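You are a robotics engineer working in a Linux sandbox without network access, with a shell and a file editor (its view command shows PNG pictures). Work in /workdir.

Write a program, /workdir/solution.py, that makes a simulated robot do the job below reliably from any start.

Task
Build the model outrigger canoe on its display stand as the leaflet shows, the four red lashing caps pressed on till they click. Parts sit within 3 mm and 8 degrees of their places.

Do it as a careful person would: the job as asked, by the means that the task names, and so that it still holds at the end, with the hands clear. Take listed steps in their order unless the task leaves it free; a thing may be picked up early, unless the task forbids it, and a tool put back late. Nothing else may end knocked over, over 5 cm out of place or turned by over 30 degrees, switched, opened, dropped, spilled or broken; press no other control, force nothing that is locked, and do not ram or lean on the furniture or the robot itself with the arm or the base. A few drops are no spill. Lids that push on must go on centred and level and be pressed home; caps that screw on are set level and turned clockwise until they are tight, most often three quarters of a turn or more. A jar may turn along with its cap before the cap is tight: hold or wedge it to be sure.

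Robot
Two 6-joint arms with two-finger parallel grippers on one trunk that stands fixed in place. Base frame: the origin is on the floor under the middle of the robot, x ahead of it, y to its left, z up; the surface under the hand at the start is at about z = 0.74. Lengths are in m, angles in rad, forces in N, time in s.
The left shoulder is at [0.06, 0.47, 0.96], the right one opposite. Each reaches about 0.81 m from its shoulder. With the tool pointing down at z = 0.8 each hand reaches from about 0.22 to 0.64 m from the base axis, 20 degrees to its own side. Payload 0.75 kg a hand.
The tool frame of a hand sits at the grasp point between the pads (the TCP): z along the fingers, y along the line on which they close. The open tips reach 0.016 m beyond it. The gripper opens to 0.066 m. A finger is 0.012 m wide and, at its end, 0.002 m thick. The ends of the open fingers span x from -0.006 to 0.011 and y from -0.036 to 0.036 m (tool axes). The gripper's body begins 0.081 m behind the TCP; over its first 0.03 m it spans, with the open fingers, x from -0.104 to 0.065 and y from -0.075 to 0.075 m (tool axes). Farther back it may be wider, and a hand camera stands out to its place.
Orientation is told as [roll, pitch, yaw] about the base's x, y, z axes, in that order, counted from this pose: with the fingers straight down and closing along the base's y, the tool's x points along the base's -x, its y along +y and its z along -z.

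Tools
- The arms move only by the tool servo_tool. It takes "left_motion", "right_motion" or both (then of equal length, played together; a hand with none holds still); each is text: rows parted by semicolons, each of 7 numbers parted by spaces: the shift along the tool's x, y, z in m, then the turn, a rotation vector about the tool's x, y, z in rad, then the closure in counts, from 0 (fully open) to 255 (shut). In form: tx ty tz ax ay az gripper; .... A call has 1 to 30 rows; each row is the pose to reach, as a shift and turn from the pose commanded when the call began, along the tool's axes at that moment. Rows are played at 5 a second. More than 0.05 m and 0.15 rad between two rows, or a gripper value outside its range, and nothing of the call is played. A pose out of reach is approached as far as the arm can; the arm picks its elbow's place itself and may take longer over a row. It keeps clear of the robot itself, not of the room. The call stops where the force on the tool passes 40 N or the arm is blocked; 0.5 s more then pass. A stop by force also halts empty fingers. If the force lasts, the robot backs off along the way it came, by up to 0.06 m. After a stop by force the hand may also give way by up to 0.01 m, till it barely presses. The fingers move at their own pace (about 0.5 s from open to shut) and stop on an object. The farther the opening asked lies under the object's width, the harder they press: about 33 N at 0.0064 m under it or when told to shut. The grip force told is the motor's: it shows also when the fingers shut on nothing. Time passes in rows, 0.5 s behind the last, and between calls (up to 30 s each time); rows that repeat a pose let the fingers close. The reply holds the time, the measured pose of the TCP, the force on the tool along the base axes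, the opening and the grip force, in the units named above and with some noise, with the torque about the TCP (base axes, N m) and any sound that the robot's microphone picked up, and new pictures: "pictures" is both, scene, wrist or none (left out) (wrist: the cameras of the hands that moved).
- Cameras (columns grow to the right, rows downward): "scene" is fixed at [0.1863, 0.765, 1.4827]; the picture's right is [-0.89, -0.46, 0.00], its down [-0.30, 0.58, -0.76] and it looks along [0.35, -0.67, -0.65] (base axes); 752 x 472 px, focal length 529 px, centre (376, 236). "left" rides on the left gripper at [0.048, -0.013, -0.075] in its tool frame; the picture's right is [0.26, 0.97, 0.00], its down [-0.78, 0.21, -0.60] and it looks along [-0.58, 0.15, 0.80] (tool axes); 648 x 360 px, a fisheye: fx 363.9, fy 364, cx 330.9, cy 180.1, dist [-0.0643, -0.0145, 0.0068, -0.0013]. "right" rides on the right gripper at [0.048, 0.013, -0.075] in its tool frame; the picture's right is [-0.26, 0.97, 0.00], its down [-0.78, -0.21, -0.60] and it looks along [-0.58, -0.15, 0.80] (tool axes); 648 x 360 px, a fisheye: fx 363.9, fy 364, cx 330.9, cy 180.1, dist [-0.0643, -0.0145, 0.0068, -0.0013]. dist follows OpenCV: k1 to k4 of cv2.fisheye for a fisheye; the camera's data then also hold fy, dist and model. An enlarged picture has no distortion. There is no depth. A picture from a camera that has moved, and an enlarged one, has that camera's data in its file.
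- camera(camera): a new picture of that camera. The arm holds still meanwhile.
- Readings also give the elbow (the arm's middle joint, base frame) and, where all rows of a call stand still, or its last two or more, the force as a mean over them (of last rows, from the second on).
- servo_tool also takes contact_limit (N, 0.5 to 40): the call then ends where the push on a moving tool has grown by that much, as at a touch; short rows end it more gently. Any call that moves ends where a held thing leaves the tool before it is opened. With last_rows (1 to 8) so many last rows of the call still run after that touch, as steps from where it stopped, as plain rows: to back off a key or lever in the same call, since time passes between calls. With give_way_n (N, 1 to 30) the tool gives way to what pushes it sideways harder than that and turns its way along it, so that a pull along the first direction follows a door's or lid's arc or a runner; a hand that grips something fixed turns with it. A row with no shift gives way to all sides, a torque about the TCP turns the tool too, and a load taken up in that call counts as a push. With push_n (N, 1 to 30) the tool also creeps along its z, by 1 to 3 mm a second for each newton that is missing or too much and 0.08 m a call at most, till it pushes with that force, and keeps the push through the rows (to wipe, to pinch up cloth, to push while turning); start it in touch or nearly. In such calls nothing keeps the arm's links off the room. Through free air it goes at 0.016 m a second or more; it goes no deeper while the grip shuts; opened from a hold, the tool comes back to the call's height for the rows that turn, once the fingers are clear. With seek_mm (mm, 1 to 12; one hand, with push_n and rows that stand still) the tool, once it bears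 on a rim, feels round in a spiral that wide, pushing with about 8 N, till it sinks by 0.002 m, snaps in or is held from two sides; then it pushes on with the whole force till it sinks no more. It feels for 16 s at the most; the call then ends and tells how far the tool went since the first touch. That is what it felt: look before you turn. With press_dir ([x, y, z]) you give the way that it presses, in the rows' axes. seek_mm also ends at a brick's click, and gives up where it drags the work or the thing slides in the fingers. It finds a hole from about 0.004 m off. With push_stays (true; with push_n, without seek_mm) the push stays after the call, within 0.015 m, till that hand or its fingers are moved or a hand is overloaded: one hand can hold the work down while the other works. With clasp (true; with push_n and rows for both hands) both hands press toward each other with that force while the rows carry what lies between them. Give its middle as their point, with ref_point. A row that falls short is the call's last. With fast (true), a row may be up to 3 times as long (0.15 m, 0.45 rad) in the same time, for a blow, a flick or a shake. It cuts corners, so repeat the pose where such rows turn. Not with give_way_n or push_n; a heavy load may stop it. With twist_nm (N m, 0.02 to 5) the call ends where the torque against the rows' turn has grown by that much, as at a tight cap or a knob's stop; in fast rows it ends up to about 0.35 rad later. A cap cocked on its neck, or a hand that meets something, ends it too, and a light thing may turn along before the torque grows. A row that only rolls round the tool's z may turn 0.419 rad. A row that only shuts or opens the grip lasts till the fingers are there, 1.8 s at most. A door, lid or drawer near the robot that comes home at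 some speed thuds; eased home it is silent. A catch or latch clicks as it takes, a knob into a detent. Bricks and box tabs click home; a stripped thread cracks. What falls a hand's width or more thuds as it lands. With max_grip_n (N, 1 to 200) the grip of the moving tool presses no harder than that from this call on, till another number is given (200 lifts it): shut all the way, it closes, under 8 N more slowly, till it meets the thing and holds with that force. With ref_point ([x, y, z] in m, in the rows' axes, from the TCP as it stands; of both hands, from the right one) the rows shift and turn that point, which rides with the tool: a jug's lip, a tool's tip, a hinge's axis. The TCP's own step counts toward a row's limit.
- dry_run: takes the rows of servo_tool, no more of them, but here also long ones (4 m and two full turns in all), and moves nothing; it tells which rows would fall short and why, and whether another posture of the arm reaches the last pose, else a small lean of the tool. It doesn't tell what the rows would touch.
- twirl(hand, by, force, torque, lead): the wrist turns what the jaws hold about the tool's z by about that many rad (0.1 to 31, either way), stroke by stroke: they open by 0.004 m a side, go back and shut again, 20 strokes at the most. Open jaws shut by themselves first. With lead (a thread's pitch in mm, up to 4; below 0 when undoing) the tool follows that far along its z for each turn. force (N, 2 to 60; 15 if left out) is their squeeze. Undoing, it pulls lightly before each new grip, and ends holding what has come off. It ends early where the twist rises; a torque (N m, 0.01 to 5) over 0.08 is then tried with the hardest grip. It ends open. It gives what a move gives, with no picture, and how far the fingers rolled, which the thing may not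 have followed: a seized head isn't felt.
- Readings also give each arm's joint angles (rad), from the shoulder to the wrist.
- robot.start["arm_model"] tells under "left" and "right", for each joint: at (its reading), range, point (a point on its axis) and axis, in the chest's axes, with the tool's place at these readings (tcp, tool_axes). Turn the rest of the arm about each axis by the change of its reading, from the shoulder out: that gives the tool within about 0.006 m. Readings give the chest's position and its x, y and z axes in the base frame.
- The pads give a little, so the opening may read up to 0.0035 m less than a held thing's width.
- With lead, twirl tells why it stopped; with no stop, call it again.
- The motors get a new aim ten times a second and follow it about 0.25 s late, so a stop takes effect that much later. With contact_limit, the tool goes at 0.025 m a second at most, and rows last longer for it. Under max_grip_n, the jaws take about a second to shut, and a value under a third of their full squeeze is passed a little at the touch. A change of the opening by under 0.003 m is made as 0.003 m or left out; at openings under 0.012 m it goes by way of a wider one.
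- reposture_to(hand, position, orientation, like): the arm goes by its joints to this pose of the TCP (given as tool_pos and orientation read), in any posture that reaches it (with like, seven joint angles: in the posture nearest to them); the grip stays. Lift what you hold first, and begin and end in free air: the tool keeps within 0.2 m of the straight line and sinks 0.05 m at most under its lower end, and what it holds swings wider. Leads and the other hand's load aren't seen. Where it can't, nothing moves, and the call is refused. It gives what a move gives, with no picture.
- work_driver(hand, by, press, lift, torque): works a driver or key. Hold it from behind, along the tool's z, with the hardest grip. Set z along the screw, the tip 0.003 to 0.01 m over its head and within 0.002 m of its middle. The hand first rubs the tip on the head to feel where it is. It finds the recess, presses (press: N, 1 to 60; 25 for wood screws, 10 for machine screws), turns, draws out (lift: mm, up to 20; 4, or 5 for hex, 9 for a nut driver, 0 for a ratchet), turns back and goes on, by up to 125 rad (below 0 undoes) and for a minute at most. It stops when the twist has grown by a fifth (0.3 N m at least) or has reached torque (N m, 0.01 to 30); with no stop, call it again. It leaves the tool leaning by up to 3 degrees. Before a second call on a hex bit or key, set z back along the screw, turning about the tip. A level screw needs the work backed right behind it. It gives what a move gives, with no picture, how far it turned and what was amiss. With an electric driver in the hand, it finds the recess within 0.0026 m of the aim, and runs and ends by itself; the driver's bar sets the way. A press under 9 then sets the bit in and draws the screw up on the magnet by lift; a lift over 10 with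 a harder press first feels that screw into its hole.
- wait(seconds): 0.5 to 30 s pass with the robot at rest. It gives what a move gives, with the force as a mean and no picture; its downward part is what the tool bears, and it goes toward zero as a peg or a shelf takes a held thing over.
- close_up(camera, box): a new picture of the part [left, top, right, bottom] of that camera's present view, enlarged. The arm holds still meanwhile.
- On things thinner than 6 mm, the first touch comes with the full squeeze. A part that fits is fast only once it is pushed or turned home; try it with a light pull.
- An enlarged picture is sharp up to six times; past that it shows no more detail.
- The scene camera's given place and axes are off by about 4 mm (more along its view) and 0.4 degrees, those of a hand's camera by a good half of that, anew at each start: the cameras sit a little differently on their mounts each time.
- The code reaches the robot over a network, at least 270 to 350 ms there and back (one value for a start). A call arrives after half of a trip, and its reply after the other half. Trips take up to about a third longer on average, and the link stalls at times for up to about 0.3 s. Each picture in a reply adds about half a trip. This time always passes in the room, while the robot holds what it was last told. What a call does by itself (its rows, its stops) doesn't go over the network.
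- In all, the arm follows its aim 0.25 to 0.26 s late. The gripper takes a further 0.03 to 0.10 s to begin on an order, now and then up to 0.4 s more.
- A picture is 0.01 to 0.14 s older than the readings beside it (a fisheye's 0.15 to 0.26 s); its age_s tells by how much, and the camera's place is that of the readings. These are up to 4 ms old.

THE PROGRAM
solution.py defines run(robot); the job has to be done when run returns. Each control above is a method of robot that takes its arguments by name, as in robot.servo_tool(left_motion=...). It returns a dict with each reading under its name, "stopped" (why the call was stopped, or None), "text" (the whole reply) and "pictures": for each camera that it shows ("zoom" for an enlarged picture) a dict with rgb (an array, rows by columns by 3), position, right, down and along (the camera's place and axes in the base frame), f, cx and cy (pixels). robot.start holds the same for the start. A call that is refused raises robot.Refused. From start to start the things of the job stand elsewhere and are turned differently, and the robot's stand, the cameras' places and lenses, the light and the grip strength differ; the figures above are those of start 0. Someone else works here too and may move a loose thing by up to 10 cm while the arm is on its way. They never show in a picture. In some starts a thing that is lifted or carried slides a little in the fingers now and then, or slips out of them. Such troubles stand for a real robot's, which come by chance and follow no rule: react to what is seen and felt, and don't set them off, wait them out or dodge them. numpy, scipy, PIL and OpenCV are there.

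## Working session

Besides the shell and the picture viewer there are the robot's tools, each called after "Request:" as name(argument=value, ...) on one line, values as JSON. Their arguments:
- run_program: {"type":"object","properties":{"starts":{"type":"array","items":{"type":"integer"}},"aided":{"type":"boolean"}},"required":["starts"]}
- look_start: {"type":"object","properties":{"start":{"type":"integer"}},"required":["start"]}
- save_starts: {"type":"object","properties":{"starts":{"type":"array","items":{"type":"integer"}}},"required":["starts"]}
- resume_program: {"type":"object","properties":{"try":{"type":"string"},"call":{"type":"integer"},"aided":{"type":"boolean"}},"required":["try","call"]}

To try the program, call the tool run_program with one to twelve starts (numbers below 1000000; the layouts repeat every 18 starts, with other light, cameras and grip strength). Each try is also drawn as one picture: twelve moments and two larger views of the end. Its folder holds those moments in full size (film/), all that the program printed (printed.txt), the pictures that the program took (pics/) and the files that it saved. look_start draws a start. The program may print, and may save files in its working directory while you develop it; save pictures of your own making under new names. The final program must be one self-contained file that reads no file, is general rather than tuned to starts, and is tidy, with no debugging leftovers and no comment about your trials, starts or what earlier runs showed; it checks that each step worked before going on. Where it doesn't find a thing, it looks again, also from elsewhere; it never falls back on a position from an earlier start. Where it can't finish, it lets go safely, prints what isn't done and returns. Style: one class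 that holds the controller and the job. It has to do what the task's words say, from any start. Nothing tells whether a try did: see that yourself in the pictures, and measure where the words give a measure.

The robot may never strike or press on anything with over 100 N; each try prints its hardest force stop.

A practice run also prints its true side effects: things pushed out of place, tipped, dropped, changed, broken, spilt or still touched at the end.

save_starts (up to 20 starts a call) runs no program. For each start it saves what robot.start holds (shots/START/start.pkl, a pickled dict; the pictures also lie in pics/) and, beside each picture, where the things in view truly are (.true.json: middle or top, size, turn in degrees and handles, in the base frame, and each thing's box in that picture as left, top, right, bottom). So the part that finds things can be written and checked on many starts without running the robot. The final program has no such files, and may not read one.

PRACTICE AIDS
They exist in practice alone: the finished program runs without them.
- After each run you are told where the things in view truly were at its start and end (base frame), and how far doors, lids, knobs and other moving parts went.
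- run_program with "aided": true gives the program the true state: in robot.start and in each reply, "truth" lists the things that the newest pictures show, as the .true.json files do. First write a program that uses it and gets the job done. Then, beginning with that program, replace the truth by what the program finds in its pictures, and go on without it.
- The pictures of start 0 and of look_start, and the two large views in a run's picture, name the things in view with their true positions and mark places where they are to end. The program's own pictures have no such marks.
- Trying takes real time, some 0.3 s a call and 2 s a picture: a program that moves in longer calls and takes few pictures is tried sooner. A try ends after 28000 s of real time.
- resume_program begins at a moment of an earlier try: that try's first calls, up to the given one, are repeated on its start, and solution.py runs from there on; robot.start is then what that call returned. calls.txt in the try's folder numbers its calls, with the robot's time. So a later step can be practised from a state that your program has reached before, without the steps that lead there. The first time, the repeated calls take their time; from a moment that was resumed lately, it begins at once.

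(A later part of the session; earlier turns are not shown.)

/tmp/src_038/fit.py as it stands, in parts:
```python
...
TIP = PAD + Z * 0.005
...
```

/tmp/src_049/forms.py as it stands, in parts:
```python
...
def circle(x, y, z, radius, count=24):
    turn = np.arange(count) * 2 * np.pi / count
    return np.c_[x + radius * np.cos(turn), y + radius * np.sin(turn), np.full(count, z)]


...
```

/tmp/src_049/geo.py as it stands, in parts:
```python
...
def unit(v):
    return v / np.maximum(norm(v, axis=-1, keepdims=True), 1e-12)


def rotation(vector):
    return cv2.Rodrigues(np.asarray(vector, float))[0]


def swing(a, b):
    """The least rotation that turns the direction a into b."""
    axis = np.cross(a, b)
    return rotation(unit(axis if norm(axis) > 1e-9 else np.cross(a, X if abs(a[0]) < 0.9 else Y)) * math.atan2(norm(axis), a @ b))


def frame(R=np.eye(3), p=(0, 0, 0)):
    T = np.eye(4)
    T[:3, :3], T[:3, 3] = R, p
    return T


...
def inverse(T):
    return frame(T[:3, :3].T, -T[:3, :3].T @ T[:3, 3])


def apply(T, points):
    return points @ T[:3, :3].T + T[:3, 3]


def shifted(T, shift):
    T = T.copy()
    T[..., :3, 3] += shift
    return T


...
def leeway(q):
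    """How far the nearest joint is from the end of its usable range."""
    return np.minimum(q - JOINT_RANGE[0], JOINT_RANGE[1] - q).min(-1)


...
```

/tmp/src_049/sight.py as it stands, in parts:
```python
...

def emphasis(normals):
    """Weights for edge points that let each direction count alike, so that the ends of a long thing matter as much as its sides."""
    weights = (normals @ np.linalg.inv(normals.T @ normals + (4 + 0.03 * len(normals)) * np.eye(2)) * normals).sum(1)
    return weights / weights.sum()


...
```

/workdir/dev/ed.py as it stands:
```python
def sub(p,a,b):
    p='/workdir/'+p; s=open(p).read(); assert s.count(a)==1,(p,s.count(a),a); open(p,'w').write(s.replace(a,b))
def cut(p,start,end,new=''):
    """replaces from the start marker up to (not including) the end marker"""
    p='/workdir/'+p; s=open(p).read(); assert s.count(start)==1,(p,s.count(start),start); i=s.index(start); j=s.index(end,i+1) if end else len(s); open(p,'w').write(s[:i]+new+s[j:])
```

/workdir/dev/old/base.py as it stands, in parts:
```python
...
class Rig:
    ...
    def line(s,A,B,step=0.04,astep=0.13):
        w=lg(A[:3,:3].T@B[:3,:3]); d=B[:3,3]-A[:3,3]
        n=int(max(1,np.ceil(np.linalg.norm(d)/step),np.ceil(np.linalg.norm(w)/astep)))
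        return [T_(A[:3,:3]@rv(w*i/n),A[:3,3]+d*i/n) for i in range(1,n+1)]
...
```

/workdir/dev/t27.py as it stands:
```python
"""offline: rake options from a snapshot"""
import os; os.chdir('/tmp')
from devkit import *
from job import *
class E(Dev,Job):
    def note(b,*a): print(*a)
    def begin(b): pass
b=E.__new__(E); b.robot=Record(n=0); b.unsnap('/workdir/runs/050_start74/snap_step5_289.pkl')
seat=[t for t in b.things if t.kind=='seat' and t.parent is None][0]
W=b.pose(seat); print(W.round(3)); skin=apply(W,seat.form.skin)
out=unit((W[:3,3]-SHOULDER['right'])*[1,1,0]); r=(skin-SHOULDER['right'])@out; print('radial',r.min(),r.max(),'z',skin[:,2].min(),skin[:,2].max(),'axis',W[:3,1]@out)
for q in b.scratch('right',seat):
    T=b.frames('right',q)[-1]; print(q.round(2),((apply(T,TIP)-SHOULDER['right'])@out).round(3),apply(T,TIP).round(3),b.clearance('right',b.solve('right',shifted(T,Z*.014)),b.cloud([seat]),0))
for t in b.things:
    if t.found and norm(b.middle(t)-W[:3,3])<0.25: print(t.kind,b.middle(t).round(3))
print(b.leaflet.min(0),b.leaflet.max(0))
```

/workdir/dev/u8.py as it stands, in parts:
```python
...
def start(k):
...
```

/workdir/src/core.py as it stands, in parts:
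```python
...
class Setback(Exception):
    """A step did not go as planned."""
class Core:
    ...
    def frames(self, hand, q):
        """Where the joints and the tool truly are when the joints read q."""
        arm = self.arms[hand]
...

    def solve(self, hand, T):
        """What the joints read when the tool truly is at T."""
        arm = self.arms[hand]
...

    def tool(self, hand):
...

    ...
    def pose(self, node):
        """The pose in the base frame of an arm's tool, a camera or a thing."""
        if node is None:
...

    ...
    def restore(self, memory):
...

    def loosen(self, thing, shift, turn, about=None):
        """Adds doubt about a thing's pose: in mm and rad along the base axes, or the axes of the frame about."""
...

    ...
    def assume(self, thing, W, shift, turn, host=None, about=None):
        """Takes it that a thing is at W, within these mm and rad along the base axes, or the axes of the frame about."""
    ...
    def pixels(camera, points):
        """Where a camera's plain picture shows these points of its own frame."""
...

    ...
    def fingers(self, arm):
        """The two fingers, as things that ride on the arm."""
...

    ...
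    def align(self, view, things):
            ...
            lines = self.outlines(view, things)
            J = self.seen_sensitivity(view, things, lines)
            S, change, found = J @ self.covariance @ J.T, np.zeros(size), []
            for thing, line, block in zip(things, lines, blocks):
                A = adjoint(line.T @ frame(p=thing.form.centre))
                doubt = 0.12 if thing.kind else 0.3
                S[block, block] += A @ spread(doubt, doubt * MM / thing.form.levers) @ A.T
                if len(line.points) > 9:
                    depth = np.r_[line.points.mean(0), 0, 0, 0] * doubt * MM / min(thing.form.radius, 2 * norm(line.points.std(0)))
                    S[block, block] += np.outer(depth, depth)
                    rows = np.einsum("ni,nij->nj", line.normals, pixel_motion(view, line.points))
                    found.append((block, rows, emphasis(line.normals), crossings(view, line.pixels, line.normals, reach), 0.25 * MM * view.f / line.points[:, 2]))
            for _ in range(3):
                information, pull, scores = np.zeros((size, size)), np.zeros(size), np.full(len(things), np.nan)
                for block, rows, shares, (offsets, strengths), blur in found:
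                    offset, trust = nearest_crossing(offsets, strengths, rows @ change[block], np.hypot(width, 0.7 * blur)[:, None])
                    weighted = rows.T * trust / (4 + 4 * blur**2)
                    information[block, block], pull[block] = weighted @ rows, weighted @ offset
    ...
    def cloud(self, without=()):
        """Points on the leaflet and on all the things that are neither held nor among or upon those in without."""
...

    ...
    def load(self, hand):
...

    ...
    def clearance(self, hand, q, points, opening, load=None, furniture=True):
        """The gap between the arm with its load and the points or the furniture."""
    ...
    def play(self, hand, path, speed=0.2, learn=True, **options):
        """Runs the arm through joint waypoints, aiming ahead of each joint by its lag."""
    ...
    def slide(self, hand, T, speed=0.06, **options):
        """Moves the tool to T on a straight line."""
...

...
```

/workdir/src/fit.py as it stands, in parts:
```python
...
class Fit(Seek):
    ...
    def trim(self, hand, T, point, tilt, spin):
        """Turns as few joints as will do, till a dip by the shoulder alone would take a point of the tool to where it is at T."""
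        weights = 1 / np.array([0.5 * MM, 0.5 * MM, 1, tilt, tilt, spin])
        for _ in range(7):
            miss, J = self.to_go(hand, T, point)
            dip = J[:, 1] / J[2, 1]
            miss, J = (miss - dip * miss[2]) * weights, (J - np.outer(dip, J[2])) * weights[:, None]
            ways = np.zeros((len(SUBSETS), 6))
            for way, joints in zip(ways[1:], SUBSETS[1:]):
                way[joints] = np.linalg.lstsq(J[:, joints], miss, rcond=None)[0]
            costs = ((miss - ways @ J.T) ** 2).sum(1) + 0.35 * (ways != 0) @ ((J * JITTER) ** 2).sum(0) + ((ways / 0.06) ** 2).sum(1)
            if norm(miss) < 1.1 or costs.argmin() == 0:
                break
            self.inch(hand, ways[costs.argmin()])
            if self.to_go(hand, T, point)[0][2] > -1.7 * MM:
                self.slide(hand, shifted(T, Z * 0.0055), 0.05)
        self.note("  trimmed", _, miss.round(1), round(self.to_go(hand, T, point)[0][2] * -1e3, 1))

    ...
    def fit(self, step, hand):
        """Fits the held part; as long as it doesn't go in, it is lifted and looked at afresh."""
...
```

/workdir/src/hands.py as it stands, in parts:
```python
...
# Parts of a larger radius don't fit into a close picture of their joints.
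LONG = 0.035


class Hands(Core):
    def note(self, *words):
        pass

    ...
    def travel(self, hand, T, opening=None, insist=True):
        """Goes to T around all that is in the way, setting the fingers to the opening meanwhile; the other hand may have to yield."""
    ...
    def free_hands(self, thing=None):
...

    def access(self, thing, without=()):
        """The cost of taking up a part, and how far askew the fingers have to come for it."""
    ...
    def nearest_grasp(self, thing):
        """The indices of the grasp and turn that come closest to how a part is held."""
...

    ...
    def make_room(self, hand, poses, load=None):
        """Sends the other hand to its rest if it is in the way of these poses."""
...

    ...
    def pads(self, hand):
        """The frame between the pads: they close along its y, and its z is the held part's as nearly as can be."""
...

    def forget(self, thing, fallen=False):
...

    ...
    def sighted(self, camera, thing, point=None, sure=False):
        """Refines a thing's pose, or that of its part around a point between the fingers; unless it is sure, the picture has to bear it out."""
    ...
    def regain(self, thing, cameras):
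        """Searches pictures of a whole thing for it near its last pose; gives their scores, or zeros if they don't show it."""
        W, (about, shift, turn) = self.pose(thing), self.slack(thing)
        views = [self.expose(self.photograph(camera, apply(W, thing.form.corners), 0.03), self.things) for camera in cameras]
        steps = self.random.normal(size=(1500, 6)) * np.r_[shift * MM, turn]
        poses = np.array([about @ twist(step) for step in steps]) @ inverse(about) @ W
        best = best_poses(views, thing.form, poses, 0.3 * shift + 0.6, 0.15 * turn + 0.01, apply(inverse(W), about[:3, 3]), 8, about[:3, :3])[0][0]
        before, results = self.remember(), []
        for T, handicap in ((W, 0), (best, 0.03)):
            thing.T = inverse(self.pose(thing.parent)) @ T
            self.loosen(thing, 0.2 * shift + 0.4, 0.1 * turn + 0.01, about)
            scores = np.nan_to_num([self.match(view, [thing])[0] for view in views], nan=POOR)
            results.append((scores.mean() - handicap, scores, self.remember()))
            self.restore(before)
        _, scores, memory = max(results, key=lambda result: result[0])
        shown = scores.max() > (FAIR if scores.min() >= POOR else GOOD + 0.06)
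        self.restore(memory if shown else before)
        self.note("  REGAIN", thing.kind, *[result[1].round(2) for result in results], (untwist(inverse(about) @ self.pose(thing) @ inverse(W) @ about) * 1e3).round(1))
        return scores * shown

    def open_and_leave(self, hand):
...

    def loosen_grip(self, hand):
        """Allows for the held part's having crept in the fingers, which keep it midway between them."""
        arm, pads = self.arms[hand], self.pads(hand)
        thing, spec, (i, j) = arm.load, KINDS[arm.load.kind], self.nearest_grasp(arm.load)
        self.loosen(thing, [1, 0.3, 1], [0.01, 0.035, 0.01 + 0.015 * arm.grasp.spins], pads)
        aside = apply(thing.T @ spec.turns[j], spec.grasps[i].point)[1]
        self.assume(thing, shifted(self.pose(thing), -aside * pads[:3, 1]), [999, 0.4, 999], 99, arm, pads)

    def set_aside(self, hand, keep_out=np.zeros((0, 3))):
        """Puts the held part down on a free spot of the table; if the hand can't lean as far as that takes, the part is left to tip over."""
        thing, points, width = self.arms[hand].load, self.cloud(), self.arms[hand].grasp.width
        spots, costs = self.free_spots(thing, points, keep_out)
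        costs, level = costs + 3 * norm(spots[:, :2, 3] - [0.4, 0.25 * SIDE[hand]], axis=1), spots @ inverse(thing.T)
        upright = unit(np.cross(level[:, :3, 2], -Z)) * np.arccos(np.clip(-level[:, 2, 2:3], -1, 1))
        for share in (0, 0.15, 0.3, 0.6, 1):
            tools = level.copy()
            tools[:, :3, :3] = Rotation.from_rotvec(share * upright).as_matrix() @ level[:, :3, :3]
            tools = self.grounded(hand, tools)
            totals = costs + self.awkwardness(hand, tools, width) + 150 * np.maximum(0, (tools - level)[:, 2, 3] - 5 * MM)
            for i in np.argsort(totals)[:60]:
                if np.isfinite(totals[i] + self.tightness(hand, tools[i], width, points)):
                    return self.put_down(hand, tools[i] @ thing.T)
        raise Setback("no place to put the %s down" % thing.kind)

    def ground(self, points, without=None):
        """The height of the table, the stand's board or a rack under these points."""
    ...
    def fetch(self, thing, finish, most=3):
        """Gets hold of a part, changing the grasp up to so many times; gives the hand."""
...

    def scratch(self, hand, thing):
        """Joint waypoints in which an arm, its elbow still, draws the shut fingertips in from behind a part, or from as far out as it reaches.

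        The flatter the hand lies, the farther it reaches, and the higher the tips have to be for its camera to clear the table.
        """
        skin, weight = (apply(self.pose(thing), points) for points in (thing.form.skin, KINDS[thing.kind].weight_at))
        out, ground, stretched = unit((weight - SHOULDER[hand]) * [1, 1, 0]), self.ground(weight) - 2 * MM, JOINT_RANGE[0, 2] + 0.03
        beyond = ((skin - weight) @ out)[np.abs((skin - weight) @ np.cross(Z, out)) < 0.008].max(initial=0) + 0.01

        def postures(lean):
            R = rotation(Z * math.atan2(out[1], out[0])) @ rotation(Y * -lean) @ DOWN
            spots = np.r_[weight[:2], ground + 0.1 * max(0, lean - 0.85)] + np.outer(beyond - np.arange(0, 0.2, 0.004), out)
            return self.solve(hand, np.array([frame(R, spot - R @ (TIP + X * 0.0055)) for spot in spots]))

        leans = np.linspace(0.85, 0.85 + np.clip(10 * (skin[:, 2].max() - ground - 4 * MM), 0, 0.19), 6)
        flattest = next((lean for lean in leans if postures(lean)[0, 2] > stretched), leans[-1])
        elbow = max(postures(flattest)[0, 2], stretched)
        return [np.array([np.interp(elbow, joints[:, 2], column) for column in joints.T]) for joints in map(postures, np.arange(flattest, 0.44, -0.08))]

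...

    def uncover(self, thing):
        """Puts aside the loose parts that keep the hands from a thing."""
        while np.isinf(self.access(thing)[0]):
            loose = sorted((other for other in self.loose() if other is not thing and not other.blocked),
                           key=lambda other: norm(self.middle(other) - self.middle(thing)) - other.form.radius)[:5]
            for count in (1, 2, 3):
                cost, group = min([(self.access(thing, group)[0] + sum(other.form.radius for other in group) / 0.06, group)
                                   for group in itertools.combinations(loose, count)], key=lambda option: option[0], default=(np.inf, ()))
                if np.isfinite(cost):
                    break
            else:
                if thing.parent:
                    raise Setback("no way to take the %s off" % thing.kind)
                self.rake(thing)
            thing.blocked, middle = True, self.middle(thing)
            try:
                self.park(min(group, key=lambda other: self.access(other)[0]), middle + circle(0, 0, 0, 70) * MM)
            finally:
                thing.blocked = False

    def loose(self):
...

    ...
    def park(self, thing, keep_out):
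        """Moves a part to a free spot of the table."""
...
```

```bash
cd /workdir; cut -c1-170 runs/054_start91/log.txt | head -75; echo; cut -c1-200 runs/053_start74/log.txt | head -4; cat >> dev/t27.py <<'E'
p=b.scratch('right',seat); T=b.frames('right',p[0])[-1]
q=b.solve('right',T)-np.eye(6)[1]*0.036/0.7; print(q, b.solve('right',b.frames('right',q)[-1]), leeway(q), b.arms['right'].offset)
print(pickle.load(open('/workdir/shots/0/start.pkl','rb'))['arm_model']['right'])
E
export OMP_NUM_THREADS=1 OPENBLAS_NUM_THREADS=1; export PYTHONPATH=$PYTHONPATH:/workdir/dev; python dev/t27.py | tail -3 | cut -c1-1500
```

```text
[1095 1984s] ----- 20 small_sail
[1095 1984s] plan 5.96 left [ 0.  0. 37.] [ 0.612  0.612 -0.5  ] handover
[1098 1998s]   sighted small_sail [0.781]
[1100 2001s]   sighted small_sail [0.781 0.781 0.773]
[1102 2005s] grip small_sail left 9.6 10.1
[1108 2022s]   REGAIN small_sail [0.75 0.74] [0.74 0.74] [ -0.1  -0.4  -0.6  -7.4  -8.2 -43.5]
[1110 2031s]   sighted small_sail [0.559]
[1112 2033s]   sighted small_sail [0.585 0.749 0.812]
[1115 2038s] grip small_sail right 6.1 6.7
[1119 2048s] plan 2.53 right [  0.   0. 137.] [-0.407  0.    -0.914] None
[1124 2065s]   REGAIN small_sail [0.49 0.68] [0.37 0.72] [-0.3 -0.2 -1.5 12.6 -1.  94.7]
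[1126 2065s]   insp [ nan 0.86] [0.58 0.78] rel [ 2.9 -2.9 28.  -0.4 -0.5  4.8] [-51.3   2.  135. ]
[1129 2071s]   insp [ nan 0.86] [0.24 0.64] rel [ 2.8 -2.8 27.  -0.5 -0.4  4.8] [-51.2   2.  135. ]
[1131 2071s]   REGAIN small_sail [0.47 0.7 ] [0.46 0.69] [ 0.4  0.  -1.2  5.3 -4.1  0.3]
[1133 2071s]   insp [ nan 0.86] [0.55 0.78] rel [ 3.8 -2.7 26.4 -0.3 -0.6  4.7] [-52.5   2.3 136.1]
[1137 2080s]   insp [ nan 0.85] [0.59 0.76] rel [-0.8  0.  17.3  0.   0.2 -0.2] [-52.    1.8 136. ]
[1138 2083s]   trimmed 1 [ 0.9  0.3  0.   0.  -0.2 -0.2] 3.8
[1141 2084s]   insp [ nan 0.85] [0.6  0.66] rel [-0.5 -0.4 13.3 -0.2  0.4  0.1] [-50.8   1.3 135.8]
[1141 2084s]   down 10.5 [ 0.6 -0.1 12.5 -0.2 -0.   0.2] 13.3
[1144 2087s]   insp [ nan 0.84] [0.63 0.68] rel [-0.5  0.9 13.   0.3  0.1 -0.1] [-52.7   1.3 135.1]
[1144 2087s]   down 6.5 [-1.5  1.5 12.2  0.4  0.3  0. ] 13.0
[1146 2087s]   insp [ nan 0.84] [0.65 0.69] rel [-1.4 -0.7 13.8 -0.3  0.8 -0. ] [-51.7  -0.2 134.3]
[1148 2087s]   insp [ nan 0.81] [0.65 0.7 ] rel [-2.2 -2.3 14.4 -0.8  1.  -0.2] [-51.   -1.6 133.9]
[1153 2096s]   REGAIN small_sail [0.59 0.7 ] [0.45 0.71] [ -1.9  -0.3  -0.9  -6.8 -11.5  30.6]
[1155 2096s]   insp [ nan 0.85] [0.66 0.79] rel [-0.7 -1.5 33.8 -0.6 -0.7  1.8] [-52.5  -2.2 135.4]
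[1158 2101s]   insp [ nan 0.84] [0.64 0.79] rel [-1.5 -1.9 34.  -0.7 -0.6  1.8] [-52.6  -2.8 135.2]
[1162 2106s]   insp [ nan 0.85] [0.64 0.75] rel [ 0.5 -1.3 17.  -0.3 -0.2  0. ] [-52.3  -3.3 135.1]
[1169 2117s]   trimmed 6 [ 1.7  2.1  0.   0.6 -0.3 -0.1] 5.3
[1172 2118s]   insp [ nan 0.87] [0.49 0.75] rel [-0.1  2.4 13.9  0.1 -0.1 -0.4] [-52.5  -3.4 134.9]
[1172 2118s]   down 10.5 [-0.6  2.7 14.1  0.1 -0.1 -0.3] 13.9
[1174 2118s]   insp [ nan 0.87] [0.65 0.74] rel [-0.9  1.3 15.5 -0.4  0.4 -0.9] [-51.5  -4.5 133.8]
[1176 2118s]   insp [ nan 0.87] [0.66 0.73] rel [-1.4  0.3 16.  -0.8  0.6 -1.1] [-51.   -5.5 133.3]
[1181 2127s]   REGAIN small_sail [0.47 0.74] [0.42 0.74] [ -1.1   1.1  -0.4   6.5 -15.4 -16.2]
[1183 2127s]   insp [ nan 0.87] [0.63 0.79] rel [ 1.1  2.6 36.7  0.6 -1.  -0.8] [-53.4  -3.  134.8]
[1186 2133s]   insp [ nan 0.86] [0.68 0.76] rel [ 0.6  2.3 38.5  0.5 -0.9 -0.7] [-53.4  -3.5 134.6]
[1190 2138s]   insp [ nan 0.86] [0.67 0.73] rel [ 0.2  0.5 19.5 -0.1 -0.1  0.1] [-53.2  -4.  134.5]
[1196 2148s]   trimmed 6 [-0.1 -0.4  0.   0.4 -0.1 -0.2] 5.5
[1199 2149s]   insp [ nan 0.86] [0.67 0.74] rel [-0.7  0.9 15.3  0.  -0.2  0.1] [-52.9  -4.6 134.1]
[1199 2149s]   down 10.5 [-0.6  1.4 15.   0.1 -0.2  0.2] 15.3
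[1199 2149s]   hop [ 0.88 -0.31 -0.36] [ 3.3 -1.2 -1.3]
[1209 2165s]   trimmed 6 [-2.9 -1.5  0.   0.4  0.  -0.8] 7.1
[1212 2166s]   insp [ nan 0.84] [0.48 0.74] rel [ 1.7 -0.8 13.  -0.3 -0.7  0.7] [-55.8  -1.  134.6]
[1212 2166s]   down 10.5 [ 0.7  0.  13.6 -0.2 -0.3  0.7] 13.0
[1215 2169s]   insp [ nan 0.86] [0.46 0.71] rel [-0.2 -0.4  9.   0.  -0.1  0.1] [-56.4  -1.2 134.3]
[1215 2169s]   down 6.5 [-2.5  1.1  9.8  0.2  0.4  0.2] 9.0
[1218 2172s]   insp [ nan 0.86] [0.65 0.73] rel [ 0.1 -0.3  1.7  0.2 -0.  -0.4] [-55.2  -0.8 134.6]
[1218 2172s]   down 2.5 [-0.6  1.4  1.9  0.2  0.   0.1] 1.7
[1221 2175s]   insp [ nan 0.86] [0.46 0.73] rel [-0.3 -1.  -2.3  0.   0.2 -0.4] [-54.9  -1.2 135. ]
[1221 2175s]   down -1.5 [-0.5  1.1 -1.5  0.1  0.1  0.1] -2.3
[1223 2175s]   insp [ nan 0.85] [0.67 0.74] rel [-0.4 -1.4  0.2 -0.1  0.   0.4] [-54.2  -1.5 133.3]
[1227 2181s]   REGAIN small_sail [0.59 0.8 ] [0.52 0.79] [  0.5   2.6  -1.7 -22.9  64.2  12.6]
[1229 2181s]   insp [0.39 0.77] [0.71 0.69] rel [ 0.8  2.2 -1.5 -1.5  3.7  0.9] [128.6  57.7  44.6]
[1229 2181s] Traceback (most recent call last):
  File "/workdir/dev/exp6.py", line 19, in run
    try: go()
         ~~^^
  File "/workdir/src/job.py", line 301, in carry_on
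    self.snap("step%d" % [other is step for other in self.steps].index(True))
    ~~~~~~~~~^^^^^^^^^^^^^^^^^^^^^^^^^^^^^^^^^^^^^^^^^^^^^^^^^^^^^^^^^^^^^^^^
  File "/workdir/dev/exp6.py", line 13, in snap
    if name==b.stop: raise RuntimeError('stop')
                     ^^^^^^^^^^^^^^^^^^^^^^^^^^
RuntimeError: stop


[289 530s] ----- 5 seat
[289 530s] rake seat right [-0.058 -0.031 -0.   ] [ 0.735 -0.111  0.773] 0.014244349827283825
[289 530s] SETBACK Setback("out of the right hand's reach")
[289 530s] rake seat right [-0.058 -0.031 -0.   ] [ 0.735 -0.111  0.773] 0.014244349827283825
[ 0.788 -0.388  0.745] [0.96  0.084 0.995]
[0.488 1.312 0.5   0.02  0.269 0.02 ] [0.488 1.312 0.5   0.02  0.269 0.02 ] -0.1224001203416425 [ 0.001 -0.001 -0.009 -0.025 -0.032 -0.011]
{'at': [0.69499, 0.07295, 0.0, 1.50692, -0.00087, 1.57411, 0.69324], 'range': [[-3.05433, 3.05433], [-1.81514, 1.22173], [0.0, 0.0], [0.03491, 3.10669], [-3.05433, 3.05433], [-1.8326, 2.19911], [-3.05433, 3.05433]], 'point': [[0.06, -0.47, -0.0481], [0.06, -0.47, 0.0], [0.06, -0.47, 0.0], [0.1224, -0.418, 0.2949], [0.276, -0.2899, 0.2931], [0.3528, -0.2258, 0.2921], [0.3518, -0.2267, 0.1874]], 'axis': [[0.0, 0.0, 1.0], [-0.6404, 0.768, 0.0], [0.0, 0.0, 0.0], [-0.6404, 0.768, 0.0], [0.768, 0.6404, -0.0091], [-0.6404, 0.768, -0.0008], [-0.0089, -0.0085, -0.9999]], 'slides': [False, False, False, False, False, False, False], 'tcp': [0.3511, -0.2275, 0.0924], 'tool_axes': [[-1.0, -0.001, 0.0082], [-0.0011, 1.0, -0.0085], [-0.0081, -0.0085, -0.9999]]}
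```

```bash
cd /workdir; export OMP_NUM_THREADS=1 OPENBLAS_NUM_THREADS=1; export PYTHONPATH=$PYTHONPATH:/workdir/dev; python - <<'E'
from ed import *
sub('src/core.py','''                    depth = np.r_[line.points.mean(0), 0, 0, 0] * doubt * MM / min(thing.form.radius, 2 * norm(line.points.std(0)))
''','''                    depth = np.r_[line.points.mean(0), 0, 0, 0] * doubt * MM / min(thing.form.radius, 1.5 * girth(view, line))
''')
sub('src/sight.py','''def emphasis(normals):''','''def girth(view, line):
    """How far the edges of an outline lie from its middle, which is all that tells its distance."""
    levers = np.abs(((line.pixels - line.pixels.mean(0)) * line.normals).sum(1)) * line.points[:, 2] / view.f + MM
    return levers @ levers / levers.sum()


def emphasis(normals):''')
sub('src/hands.py','''        aside = apply(thing.T @ spec.turns[j], spec.grasps[i].point)[1]
        self.assume(thing, shifted(self.pose(thing), -aside * pads[:3, 1]), [999, 0.4, 999], 99, arm, pads)
''','''        aside, tilt = apply(thing.T @ spec.turns[j], spec.grasps[i].point)[1], thing.T[1, 2] * arm.grasp.spins
        midway = pads @ frame(rotation(X * tilt), -aside * Y) @ inverse(pads) @ self.pose(thing)
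        self.assume(thing, midway, [999, 0.4, 999], [0.007 if arm.grasp.spins else 99, 99, 99], arm, pads)
''')
E
grep -n "rake" runs/04*/log.txt runs/050*/log.txt | cut -c1-160; grep -n "def paddle_shape" -A10 src/shapes.py; sed -n '/def find_again/,$p' src/seek.py
```

```text
runs/040_start33/log.txt:2:[686 1231s] rake prow left [-0.043  0.029 -0.   ] [0.659 0.068 0.755] 0.018850197926842956
runs/050_start87/log.txt:394:[853 1575s] rake prow left [-0.043  0.029 -0.   ] [0.655 0.062 0.755] 0.018823103249431847
92:def paddle_shape():
93-    radius, blade = 3.2, [(3.8, 62.0), (10.8, 80.5), (9.9, 97.5), (4.2, 108.2)]
94-    outline = [*blade, (0, 110), *[(-x, z) for x, z in blade[::-1]]]
95-    return shape(lathe(0, 0, [(radius - 1, 0), (radius, 1.5), (radius, 68)], "orange"), slab(outline, 2.1, "orange"))
96-
97-
98-def sail_shape(top, notch, spar, tone):
99-    foot, thick, thin = 15.2, 5.4, 2.8
100-    cloth = [(3, spar[0][1]), *notch, *spar[:0:-1]]
101-    return shape(loft([oblong(-w, w, -w, w, z) for w, z in ((2.8, 0), (4, 1.5), (4, foot))], "dark"),
102-                 lathe(0, 0, [(thick, foot), (thin, top)], "dark"), tube(spar, 1.6, "dark"),
    def find_again(self, thing):
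        """Looks for a thing that has been moved or has fallen, first around the place where it last was."""
        if thing.sought > 2:
            raise Setback("the %s is gone" % thing.kind)
        self.searched[:] = 0
        self.search([thing], thing.seen_at, 4 if thing.fallen else 7)
        if not self.all_found([thing]):
            thing.fallen, thing.propped, self.searched[:] = True, thing.kind != "stand", 0
            self.search([thing], thing.seen_at)
        if not self.all_found([thing]):
            thing.seen_at, thing.sought = None, thing.sought + 1
            raise Setback("found no %s" % thing.kind)

    def calibrate(self):
        """Learns the errors of each arm from views of the large parts and of its fingers."""
        large = [thing for thing in self.things[:3] if thing.found]
        if not large:
            raise Setback("found no stand")
        points = np.array([self.middle(thing) + Z * 0.03 for thing in large])
        for hand, arm in self.arms.items():
            ray = 0 * X
            for opening in (WIDEST, 0.03, 0.01):
                if self.peer(hand, points, (0.24, 0.33), across=[ray], opening=opening):
                    ray, fingers = unit(points.mean(0) - self.pose(arm.camera)[:3, 3]), self.fingers(arm)
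                    self.look(arm.camera, large)
                    self.look(arm.camera, fingers, [apply(self.pose(finger), PAD) for finger in fingers], 0.02)
            self.retire(hand)

    def survey(self):
        for hand in HANDS:
            self.slide(hand, frame(DOWN, [*self.tool(hand)[:2, 3], 1.08]), 0.15)
        for hand in HANDS:
            self.retire(hand)
        self.find_edge()
        for hand in HANDS:
            for x, y, yaw in LOOKOUTS:
                self.travel(hand, frame(rotation(Z * yaw * SIDE[hand]) @ DOWN, [x, y * SIDE[hand], 1.07]))
                self.scan(self.overview(self.arms[hand].camera))
            self.retire(hand)
        self.search(self.things[:LARGE], views=10)
        self.calibrate()
        wanted = [thing for thing in self.things if thing.kind != "rail"]
        self.search(wanted, views=8)
        for rack in {rack for rack, *_ in SLOTS.values()} - {SLOTS[thing.kind][0] for thing in self.things if thing.found and thing.kind in SLOTS}:
            self.forget(self.the(rack))
        self.search(wanted, views=8)
        spots = self.cloud()[:, :2]
        for hand in HANDS:
            self.retire(hand)
        self.find_leaflet()
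        self.table = spots[:, 0].min(), 0.68, spots[:, 1].min(initial=-0.5), spots[:, 1].max(initial=0.5)
        self.front = max(self.table[0] + 0.06, 0.385)
```

Request:
resume_program(try="050_start91", call=1095)

```text
start 91: the program ran to its end; ended at 2177 s after 115 calls; force stops 0; side effects: none; picture: runs/055_start91/film.png
truly, at the start (base frame, m): canoe display stand middle [0.642, 0.091, 0.758], turned -95.0 degrees; canoe hull middle [0.408, 0.067, 0.769], turned -93.0 degrees; outrigger float middle [0.484, 0.117, 0.769], turned -95.0 degrees; outrigger boom middle [0.711, -0.241, 0.749], turned -73.0 degrees; outrigger boom middle [0.448, -0.477, 0.749], turned 56.0 degrees; canoe seat middle [0.527, -0.167, 0.751], turned -110.0 degrees; canoe seat middle [0.441, -0.214, 0.751], turned -1.0 degrees; canoe seat middle [0.424, -0.309, 0.751], turned -173.0 degrees; bamboo platform middle [0.662, -0.444, 0.749], turned 148.0 degrees; tiki figure middle [0.604, 0.391, 0.764], turned 85.0 degrees; little drum middle [0.403, 0.512, 0.755], turned 40.0 degrees; carved prow middle [0.563, 0.315, 0.763], turned -90.0 degrees; tall stern post middle [0.56, 0.462, 0.791], turned -90.0 degrees; paddle middle [0.485, 0.45, 0.799], turned -90.0 degrees; paddle middle [0.485, 0.37, 0.799], turned -90.0 degrees; large beige sail middle [0.66, 0.443, 0.873], turned -90.0 degrees
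truly, at the end (base frame, m): canoe display stand middle [0.448, 0.004, 0.758], turned -86.0 degrees; canoe hull middle [0.502, 0.009, 0.791], turned -86.0 degrees; outrigger float middle [0.386, 0.0, 0.791], turned -86.0 degrees; outrigger boom middle [0.438, 0.09, 0.811], turned 94.0 degrees; outrigger boom middle [0.45, -0.08, 0.811], turned -86.0 degrees; canoe seat middle [0.505, -0.037, 0.799], turned 94.0 degrees; canoe seat middle [0.502, 0.009, 0.799], turned 94.0 degrees; canoe seat middle [0.498, 0.055, 0.799], turned 94.0 degrees; bamboo platform middle [0.444, 0.006, 0.821], turned -86.0 degrees; tiki figure middle [0.442, 0.041, 0.845], turned -86.0 degrees; little drum middle [0.446, -0.03, 0.836], turned 29.0 degrees; carved prow middle [0.487, 0.214, 0.809], turned -86.0 degrees; tall stern post middle [0.515, -0.183, 0.833], turned -86.0 degrees; paddle middle [0.433, 0.132, 0.809], turned 93.0 degrees; paddle middle [0.452, -0.124, 0.809], turned -86.0 degrees; large beige sail middle [0.496, 0.089, 0.915], turned -86.0 degrees
FAILED RuntimeError('stop')
The canoe is built.
not done [] cpu 29 real 277 ['256660']
```

```bash
cd /workdir; cut -c1-170 runs/055_start91/log.txt | head -50; sed -n 390,402p runs/050_start87/log.txt | cut -c1-160
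```

```text
[1095 1984s] ----- 20 small_sail
[1095 1984s] plan 5.96 left [ 0.  0. 37.] [ 0.612  0.612 -0.5  ] handover
[1098 1998s]   sighted small_sail [0.784]
[1100 2000s]   sighted small_sail [0.769 0.783 0.773]
[1105 2007s] grip small_sail left 9.6 10.1
[1111 2027s]   REGAIN small_sail [0.73 0.7 ] [0.74 0.71] [  0.5  -0.5   0.2  -6.  -16.4 -37.9]
[1113 2035s]   sighted small_sail [0.544]
[1115 2038s]   sighted small_sail [0.597 0.741 0.843]
[1117 2041s] grip small_sail right 6.1 6.7
[1121 2051s] plan 2.53 right [  0.   0. 137.] [-0.407  0.    -0.914] None
[1126 2067s]   REGAIN small_sail [0.58 0.74] [0.59 0.76] [ -0.4   0.5   3.3 -27.8  18.7  61.4]
[1128 2067s]   insp [ nan 0.86] [0.69 0.75] rel [ -1.7 -11.   28.4  -3.1   1.2   3.2] [-46.9  -4.1 131.6]
[1131 2074s]   insp [ nan 0.86] [0.65 0.45] rel [ -1.2 -11.1  27.4  -3.2   1.3   3.1] [-47.1  -4.2 131.7]
[1135 2078s]   insp [ nan 0.87] [0.66 0.52] rel [-0.3 -1.  16.8  0.   0.1  0. ] [-47.   -4.4 131.8]
[1143 2091s]   trimmed 6 [ 4.2 -0.7  0.   0.6 -0.8 -0.9] 13.3
[1146 2092s]   insp [ nan 0.85] [0.69 0.65] rel [ 2.7  0.4 15.9 -0.5 -1.4  0.6] [-48.5  -4.2 130.9]
[1146 2092s]   down 10.5 [ 1.7  0.1 13.7 -0.7 -0.6  0.6] 15.9
[1146 2092s]   hop [ 0.87 -0.19 -0.45] [ 3.7 -0.8 -1.9]
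[1151 2101s]   trimmed 3 [ 0.3 -0.2  0.   0.5 -0.1  0. ] 4.8
[1154 2102s]   insp [ nan 0.86] [0.71 0.48] rel [ 1.   0.2 14.   0.1 -1.  -0.1] [-49.5  -0.9 132.5]
[1154 2102s]   down 10.5 [ 0.3  0.4 12.4 -0.  -0.4 -0.1] 14.0
[1156 2102s]   insp [ nan 0.63] [0.72 0.52] rel [ 1.5  0.3 14.3  0.1 -0.8  1. ] [-49.1  -0.4 131.4]
[1158 2102s]   insp [ nan 0.86] [0.72 0.49] rel [ 1.3 -0.2 14.6  0.  -0.8  1.3] [-49.5  -0.9 131.3]
[1163 2111s]   REGAIN small_sail [0.5 0.8] [0.47 0.74] [ -1.3  -0.5   0.3 -13.9  -7.7  24.9]
[1165 2111s]   insp [ nan 0.87] [0.68 0.71] rel [ 1.7 -2.  36.6 -1.  -0.3  0.9] [-50.9  -2.7 131.2]
[1168 2118s]   insp [ nan 0.85] [0.67 0.66] rel [ 2.3 -1.2 37.4 -0.7 -0.4  0.9] [-51.3  -1.8 131.2]
[1172 2123s]   insp [ nan 0.87] [0.7  0.69] rel [-0.6  0.3 17.7  0.   0.1 -0.1] [-51.3  -2.  131.3]
[1178 2134s]   trimmed 6 [-0.3  0.5  0.   0.4 -0.2 -0.3] 7.5
[1181 2135s]   insp [ nan 0.87] [0.61 0.66] rel [-0.5  0.3 14.9 -0.1 -0.5  0.3] [-50.8  -1.9 131.4]
[1181 2135s]   down 10.5 [ 0.4  0.3 14.  -0.2 -0.3  0.4] 14.9
[1181 2135s]   hop [ 0.67 -0.68 -0.31] [ 1.9 -2.  -0.9]
[1188 2146s]   trimmed 5 [ 0.4  0.5  0.   0.3 -0.6  0.3] 8.5
[1191 2147s]   insp [ nan 0.86] [0.71 0.68] rel [ 0.2 -0.9 10.6 -0.6  0.4 -0.5] [-52.3  -0.  132.2]
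[1191 2147s]   down 10.5 [ 1.7 -0.8 11.3 -0.7 -0.3 -0.6] 10.6
[1194 2151s]   insp [ nan 0.85] [0.69 0.7 ] rel [-0.5 -0.7  7.3 -0.3 -0.4  0.1] [-54.   -0.1 130.8]
[1194 2151s]   down 6.5 [-1.  -0.8  6.4 -0.3  0.2 -0.1] 7.3
[1197 2154s]   insp [ nan 0.87] [0.72 0.68] rel [ 0.3 -0.1  4.8  0.1 -0.4  0.1] [-53.9  -0.  131. ]
[1197 2154s]   down 2.5 [-0.1 -0.1  3.9  0.  -0.   0. ] 4.8
[1200 2157s]   insp [ nan 0.87] [0.64 0.68] rel [-0.7 -0.6 -1.   0.1 -0.1 -0.2] [-54.2  -0.3 131. ]
[1200 2157s]   down -1.5 [-1.4 -0.  -1.4  0.2  0.4 -0.1] -1.0
[1202 2157s]   insp [ nan 0.87] [0.63 0.61] rel [-0.5 -0.5 -0.8  0.1 -0.  -0.5] [-54.3  -0.2 130.6]
[1206 2163s]   REGAIN small_sail [0.52 0.83] [0.62 0.77] [ 0.1  0.5  0.3 -5.9 57.6 26. ]
[1208 2163s]   insp [0.39 0.85] [0.7  0.62] rel [-0.6  0.2 -0.2 -0.4  3.3  0.8] [126.7  54.8  45.8]
[1208 2163s] Traceback (most recent call last):
  File "/workdir/dev/exp6.py", line 19, in run
    try: go()
         ~~^^
  File "/workdir/src/job.py", line 301, in carry_on
    self.snap("step%d" % [other is step for other in self.steps].index(True))
    ~~~~~~~~~^^^^^^^^^^^^^^^^^^^^^^^^^^^^^^^^^^^^^^^^^^^^^^^^^^^^^^^^^^^^^^^^
[847 1570s]   down -1.5 [ 0.3  0.3  0.8  0.1  0.  -0.1] 0.8
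[849 1570s]   insp [0.84 0.86] [0.75 0.8 ] rel [ 0.9  0.2  0.7 -0.1 -0.3  0.3]
[853 1575s]   insp [0.83 0.87] [0.75 0.8 ] rel [ 1.4  0.1  0.7 -0.6 -0.3  1.4]
[853 1575s] ----- 15 prow
[853 1575s] rake prow left [-0.043  0.029 -0.   ] [0.655 0.062 0.755] 0.018823103249431847
[856 1586s]   sighted prow [0.746]
[859 1596s] SETBACK Setback('the prow has been drawn nearer')
[859 1596s] examine [459. 343. 767.] ['prow']
[864 1614s] examine [623.  97. 748.] ['prow']
[867 1620s]   try prow [0.8   0.674 1.   ]
[868 1620s] confirm left prow [np.float64(0.63), np.float64(0.61)] [604. 106. 746.]
[870 1628s] recheck prow True True
[870 1628s] plan 7.65 left [-24.    0.   10.5] [-0.566 -0.809  0.159] handover
```

```bash
cd /workdir; export OMP_NUM_THREADS=1 OPENBLAS_NUM_THREADS=1; export PYTHONPATH=$PYTHONPATH:/workdir/dev; python - <<'E'
from ed import *
cut('src/hands.py','    def scratch(self, hand, thing):','    def uncover(self, thing):','''    def stroke(self, hand, thing, probe):
        """Joint waypoints in which an arm, its elbow still, draws a probe in from behind a part, or from as far out as it reaches."""
        skin, weight = (apply(self.pose(thing), points) for points in (thing.form.skin, KINDS[thing.kind].weight_at))
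        out, path = unit((weight - SHOULDER[hand]) * [1, 1, 0]), []
        beyond = ((skin - weight) @ out)[np.abs((skin - weight) @ np.cross(Z, out)) < 0.008].max(initial=0) + 0.01 + 0.1 * (probe[2, 3] - TIP[2])
        spots = np.r_[weight[:2], self.ground(weight) - 2 * MM] + np.outer(beyond - np.arange(0, 0.2, 0.002), out)
        for lean in np.linspace(0.85, 0.45, 6):
            R = rotation(Z * math.atan2(out[1], out[0])) @ rotation(Y * -lean) @ DOWN
            joints = self.solve(hand, np.array([frame(R, spot) for spot in spots]) @ inverse(probe))
            elbow = path[0][2] if path else joints[np.argmax(leeway(joints) > -0.025), 2]
            path.append(np.array([np.interp(elbow, joints[:, 2], column) for column in joints.T]))
        return path

    def raking(self, hand, thing, probe):
        """How far a stroke begins behind a part; minus infinity if it misses the part, or if that or the hand would run into something."""
        skin, points = apply(self.pose(thing), thing.form.skin), self.cloud([thing])
        tools = [self.frames(hand, q)[-1] for q in self.stroke(hand, thing, probe)]
        first, last = (tools[0] @ probe)[:3, 3], (tools[-1] @ probe)[:3, 3]
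        way, solid = (last - first) * [0.8, 0.8, 0], cKDTree(points[np.abs(points[:, 2] - skin[:, 2].min() - 0.016) < 0.014, :2])
        gaps, behind = [solid.query((skin[::3] + share * way)[:, :2])[0].min() for share in np.linspace(0, 1, 6)], (skin - first) @ unit(way)
        clear = min(self.clearance(hand, self.solve(hand, shifted(T, Z * 0.014)), points, 0) for T in tools) > 6 * MM
        return behind.mean() if clear and min(gaps) > min(gaps[0] - MM, 0.004) and behind.mean() > 0 and np.ptp(skin[:, 2]) < 0.055 else -np.inf

    def rake(self, thing):
        """Draws a low part that can't be grasped where it lies toward a shoulder, with the shut fingertips or else with a paddle."""
        paddle = next((other for other in self.loose() if other.kind == "paddle" and np.isfinite(self.access(other)[0])), None)
        for probe in (FINGERTIPS, PADDLE_END)[:1 + bool(paddle)]:
            behind, hand = max((self.raking(hand, thing, probe), hand) for hand in self.free_hands())
            if np.isfinite(behind):
                break
        else:
            raise Setback("no way to take the %s" % thing.kind)
        self.note("rake", thing.kind, hand, probe[2, 3], behind)
        if probe is PADDLE_END:
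            lengthwise = np.array([grasp.T[2, 2] < -0.99 and not grasp.spins for grasp in KINDS["paddle"].grasps])
            self.fetch(paddle, {side: np.where(lengthwise & (side == hand), 0, np.inf) for side in HANDS})
            probe = frame(swing(Z, -paddle.T[:3, 2]), apply(paddle.T, Z * -6 * MM))
        path, height = self.stroke(hand, thing, probe), np.ptp(apply(self.pose(thing), thing.form.skin)[:, 2]) + 0.016
        tools = [self.frames(hand, q)[-1] for q in (path[0] - np.eye(6)[1] * height / 0.7, path[0], path[-1])]
        self.make_room(hand, tools, self.load(hand))
        self.travel(hand, tools[0], 0)
        self.sighted(self.arms[hand].camera, thing)
        path = self.stroke(hand, thing, probe)
        self.play(hand, path[:1], 0.04, learn=False)
        self.play(hand, path[1:], 0.04, learn=False)
        self.slide(hand, shifted(self.tool(hand), Z * (height + 0.02)))
        thing.T = shifted(thing.T, ((tools[2] - tools[1]) @ probe)[:3, 3] * [0.6, 0.6, 0])
        self.forget(thing, fallen=True)
        if self.arms[hand].load:
            self.park(paddle, thing.seen_at + circle(0, 0, 0, 70) * MM)
        raise Setback("the %s has been drawn nearer" % thing.kind)

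''')
sub('src/hands.py','''LONG = 0.035
''','''LONG = 0.035
# The probes for raking, as frames on the tool: the shut fingertips, and the end of a paddle that is held by its blade.
FINGERTIPS, PADDLE_END = frame(p=TIP + X * 0.0055), frame(p=PAD + Z * 0.094)
''')
cut('src/hands.py','    def loosen_grip(self, hand):','    def set_aside(','''    def loosen_grip(self, hand):
        """Allows for the held part's having crept in the fingers."""
        arm = self.arms[hand]
        self.loosen(arm.load, [1, 0.3, 1], [0.01, 0.035, 0.01 + 0.015 * arm.grasp.spins], self.pads(hand))
        self.centre(hand)

    def centre(self, hand):
        """Takes it that the held part lies midway between the fingers, and a round shaft along them."""
        arm, pads = self.arms[hand], self.pads(hand)
        thing, spec, (i, j) = arm.load, KINDS[arm.load.kind], self.nearest_grasp(arm.load)
        aside, tilt = apply(thing.T @ spec.turns[j], spec.grasps[i].point)[1], thing.T[1, 2] * arm.grasp.spins
        if arm.grasp.spins:
            self.loosen(thing, [0, 0.3, 0], [0.01, 0, 0], pads)
        midway = pads @ frame(rotation(X * tilt), -aside * Y) @ inverse(pads) @ self.pose(thing)
        self.assume(thing, midway, [999, 0.4, 999], [0.005 if arm.grasp.spins else 99, 99, 99], arm, pads)

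''')
sub('src/hands.py','''        self.restore(memory if shown else before)
''','''        self.restore(memory if shown else before)
        if hasattr(thing.parent, "hand") and thing.parent.grasp.spins:
            self.centre(thing.parent.hand)
''')
sub('src/fit.py','''        for _ in range(7):
            miss, J = self.to_go''','''        for _ in range(10):
            miss, J = self.to_go''')
E
grep -n "way\b" dev/t20.py | cut -c1-200; grep -n "spins" src/*.py | cut -c1-170
```

```text
12:        if a[0]=='rake': b.way=a[3]; b.out.append('rake %s %s %s %s %.3f'%(a[1],a[2],a[3].round(3),a[4].round(3),a[5]))
22:        t.T=shifted(t.T,b.way/2); t.found=True
35:    def lag(b,arm,q,way): return 0*q
src/hands.py:328:        sure = giver and thing.parent.grasp.spins and self.size_up(thing, hand)
src/hands.py:356:        R = swing(unit(Y - axis * axis[1]) if grasp.spins else closing, Y)
src/hands.py:358:        self.loosen(thing, np.add([0.7, 0.7, 0.5], 4 * abs(askew)), [0.015, 0.025, 0.015 + 0.04 * grasp.spins], self.pads(hand))
src/hands.py:388:            spins = thing.parent.grasp.spins
src/hands.py:389:            return self.pads(thing.parent.hand), np.array([6 - 4 * spins, 0.5, 6]), np.array([0.02, 0.4 - 0.2 * spins, 0.02 + 0.2 * spins])
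src/hands.py:411:        if hasattr(thing.parent, "hand") and thing.parent.grasp.spins:
src/hands.py:457:        self.loosen(arm.load, [1, 0.3, 1], [0.01, 0.035, 0.01 + 0.015 * arm.grasp.spins], self.pads(hand))
src/hands.py:464:        aside, tilt = apply(thing.T @ spec.turns[j], spec.grasps[i].point)[1], thing.T[1, 2] * arm.grasp.spins
src/hands.py:465:        if arm.grasp.spins:
src/hands.py:468:        self.assume(thing, midway, [999, 0.4, 999], [0.005 if arm.grasp.spins else 99, 99, 99], arm, pads)
src/hands.py:586:            lengthwise = np.array([grasp.T[2, 2] < -0.99 and not grasp.spins for grasp in KINDS["paddle"].grasps])
src/kit.py:6:def site(point, closing, up, width, most=120, turns=1, spins=False):
src/kit.py:9:    A part that is held by a round shaft spins easily in the fingers.
src/kit.py:16:        grasps.append(Record(T=frame(R, np.array(point) * MM - R @ PAD), point=np.array(point) * MM, width=width * MM, spins=spins))
src/kit.py:45:    return [site((0, 0, z), Y, Z, width, turns=4 if z == 37 else 1, spins=True) for z, width in zip([*heights, 37], widths)]
src/kit.py:62:    "paddle": kind(paddle_shape(), 2, (0, 0, 70), [Y], site((0, 0, 88), Y, Z, 4.2), site((0, 0, 50), Y, Z, 6.4, turns=4, spins=True)),
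```

```bash
cd /workdir; export OMP_NUM_THREADS=1 OPENBLAS_NUM_THREADS=1; export PYTHONPATH=$PYTHONPATH:/workdir/dev; python - <<'E'
from ed import *
sub('dev/t20.py',"b.way=a[3]; b.out.append('rake %s %s %s %s %.3f'%(a[1],a[2],a[3].round(3),a[4].round(3),a[5]))","b.out.append('rake %s %s %.3f %.3f'%a[1:])")
sub('dev/t20.py',"t.T=shifted(t.T,b.way/2); t.found=True","t.found=True")
E
cd dev; python t20.py 15
```

```text
At 692 s: the prow has been drawn nearer
15 103s sim 1101 [385.   3.] -90 undone 0 boom 3.92 H|park large_sail|drum 2.17 H|size large_sail True [0.5 0.8 0. ]|rake prow left 0.016 0.015|SETBACK Setback('the prow has been drawn nearer')|prow 8.38 H|askew prow -0.9|prow 4.67 H|blind prow|stern 3.53 H|blind paddle|large_sail 3.92 H|size large_sail True [0.9 0.1 0.4]|small_sail 3.94 H|size small_sail True [0.2 1.  0.1]
```

Request:
resume_program(try="050_start74", call=289)

```text
start 74: the program ran to its end; ended at 786 s after 97 calls; force stops 0; side effects: none; picture: runs/056_start74/film.png
truly, at the start (base frame, m): canoe display stand middle [0.567, 0.05, 0.758], turned -90.0 degrees; canoe hull middle [0.359, 0.063, 0.769], turned 91.0 degrees; outrigger float middle [0.431, 0.082, 0.769], turned -90.0 degrees; outrigger boom middle [0.575, -0.213, 0.749], turned -83.0 degrees; outrigger boom middle [0.559, -0.259, 0.749], turned -94.0 degrees; canoe seat middle [0.693, -0.2, 0.751], turned -146.0 degrees; canoe seat middle [0.385, -0.295, 0.751], turned 6.0 degrees; canoe seat middle [0.577, -0.156, 0.751], turned 123.0 degrees; bamboo platform middle [0.519, -0.486, 0.749], turned 25.0 degrees; tiki figure middle [0.596, 0.23, 0.764], turned -164.0 degrees; little drum middle [0.684, 0.31, 0.755], turned -43.0 degrees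; carved prow middle [0.336, 0.328, 0.746], turned -85.0 degrees; tall stern post middle [0.51, 0.462, 0.791], turned -90.0 degrees; paddle middle [0.435, 0.45, 0.799], turned -90.0 degrees; paddle middle [0.435, 0.37, 0.799], turned -90.0 degrees; large beige sail middle [0.61, 0.443, 0.873], turned -90.0 degrees
truly, at the end (base frame, m): canoe display stand middle [0.385, 0.026, 0.758], turned -92.0 degrees; canoe hull middle [0.438, 0.023, 0.791], turned 88.0 degrees; outrigger float middle [0.324, 0.027, 0.791], turned -92.0 degrees; outrigger boom middle [0.575, -0.213, 0.749], turned -83.0 degrees; outrigger boom middle [0.559, -0.259, 0.749], turned -94.0 degrees; canoe seat middle [0.44, 0.069, 0.799], turned 87.0 degrees; canoe seat middle [0.436, -0.023, 0.799], turned -92.0 degrees; canoe seat middle [0.438, 0.024, 0.799], turned -92.0 degrees; bamboo platform middle [0.519, -0.486, 0.749], turned 25.0 degrees; tiki figure middle [0.596, 0.23, 0.764], turned -164.0 degrees; little drum middle [0.684, 0.31, 0.755], turned -43.0 degrees; carved prow middle [0.336, 0.328, 0.746], turned -85.0 degrees; tall stern post middle [0.51, 0.462, 0.791], turned -90.0 degrees; paddle middle [0.435, 0.45, 0.799], turned -90.0 degrees; paddle middle [0.411, 0.268, 0.744], turned -53.0 degrees; large beige sail middle [0.61, 0.443, 0.873], turned -90.0 degrees
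At 674 s: the seat has been drawn nearer
FAILED RuntimeError('stop')
Not done: boom, boom, cap, cap, cap, cap, platform, tiki, drum, prow, stern, paddle, paddle, large_sail, small_sail, click of a cap, click of a cap, click of a cap, click of a cap
not done [6, 7, 8, 9, 10, 11, 12, 13, 14, 15, 16, 17, 18, 19, 20] cpu 56 real 256 ['414216']
```

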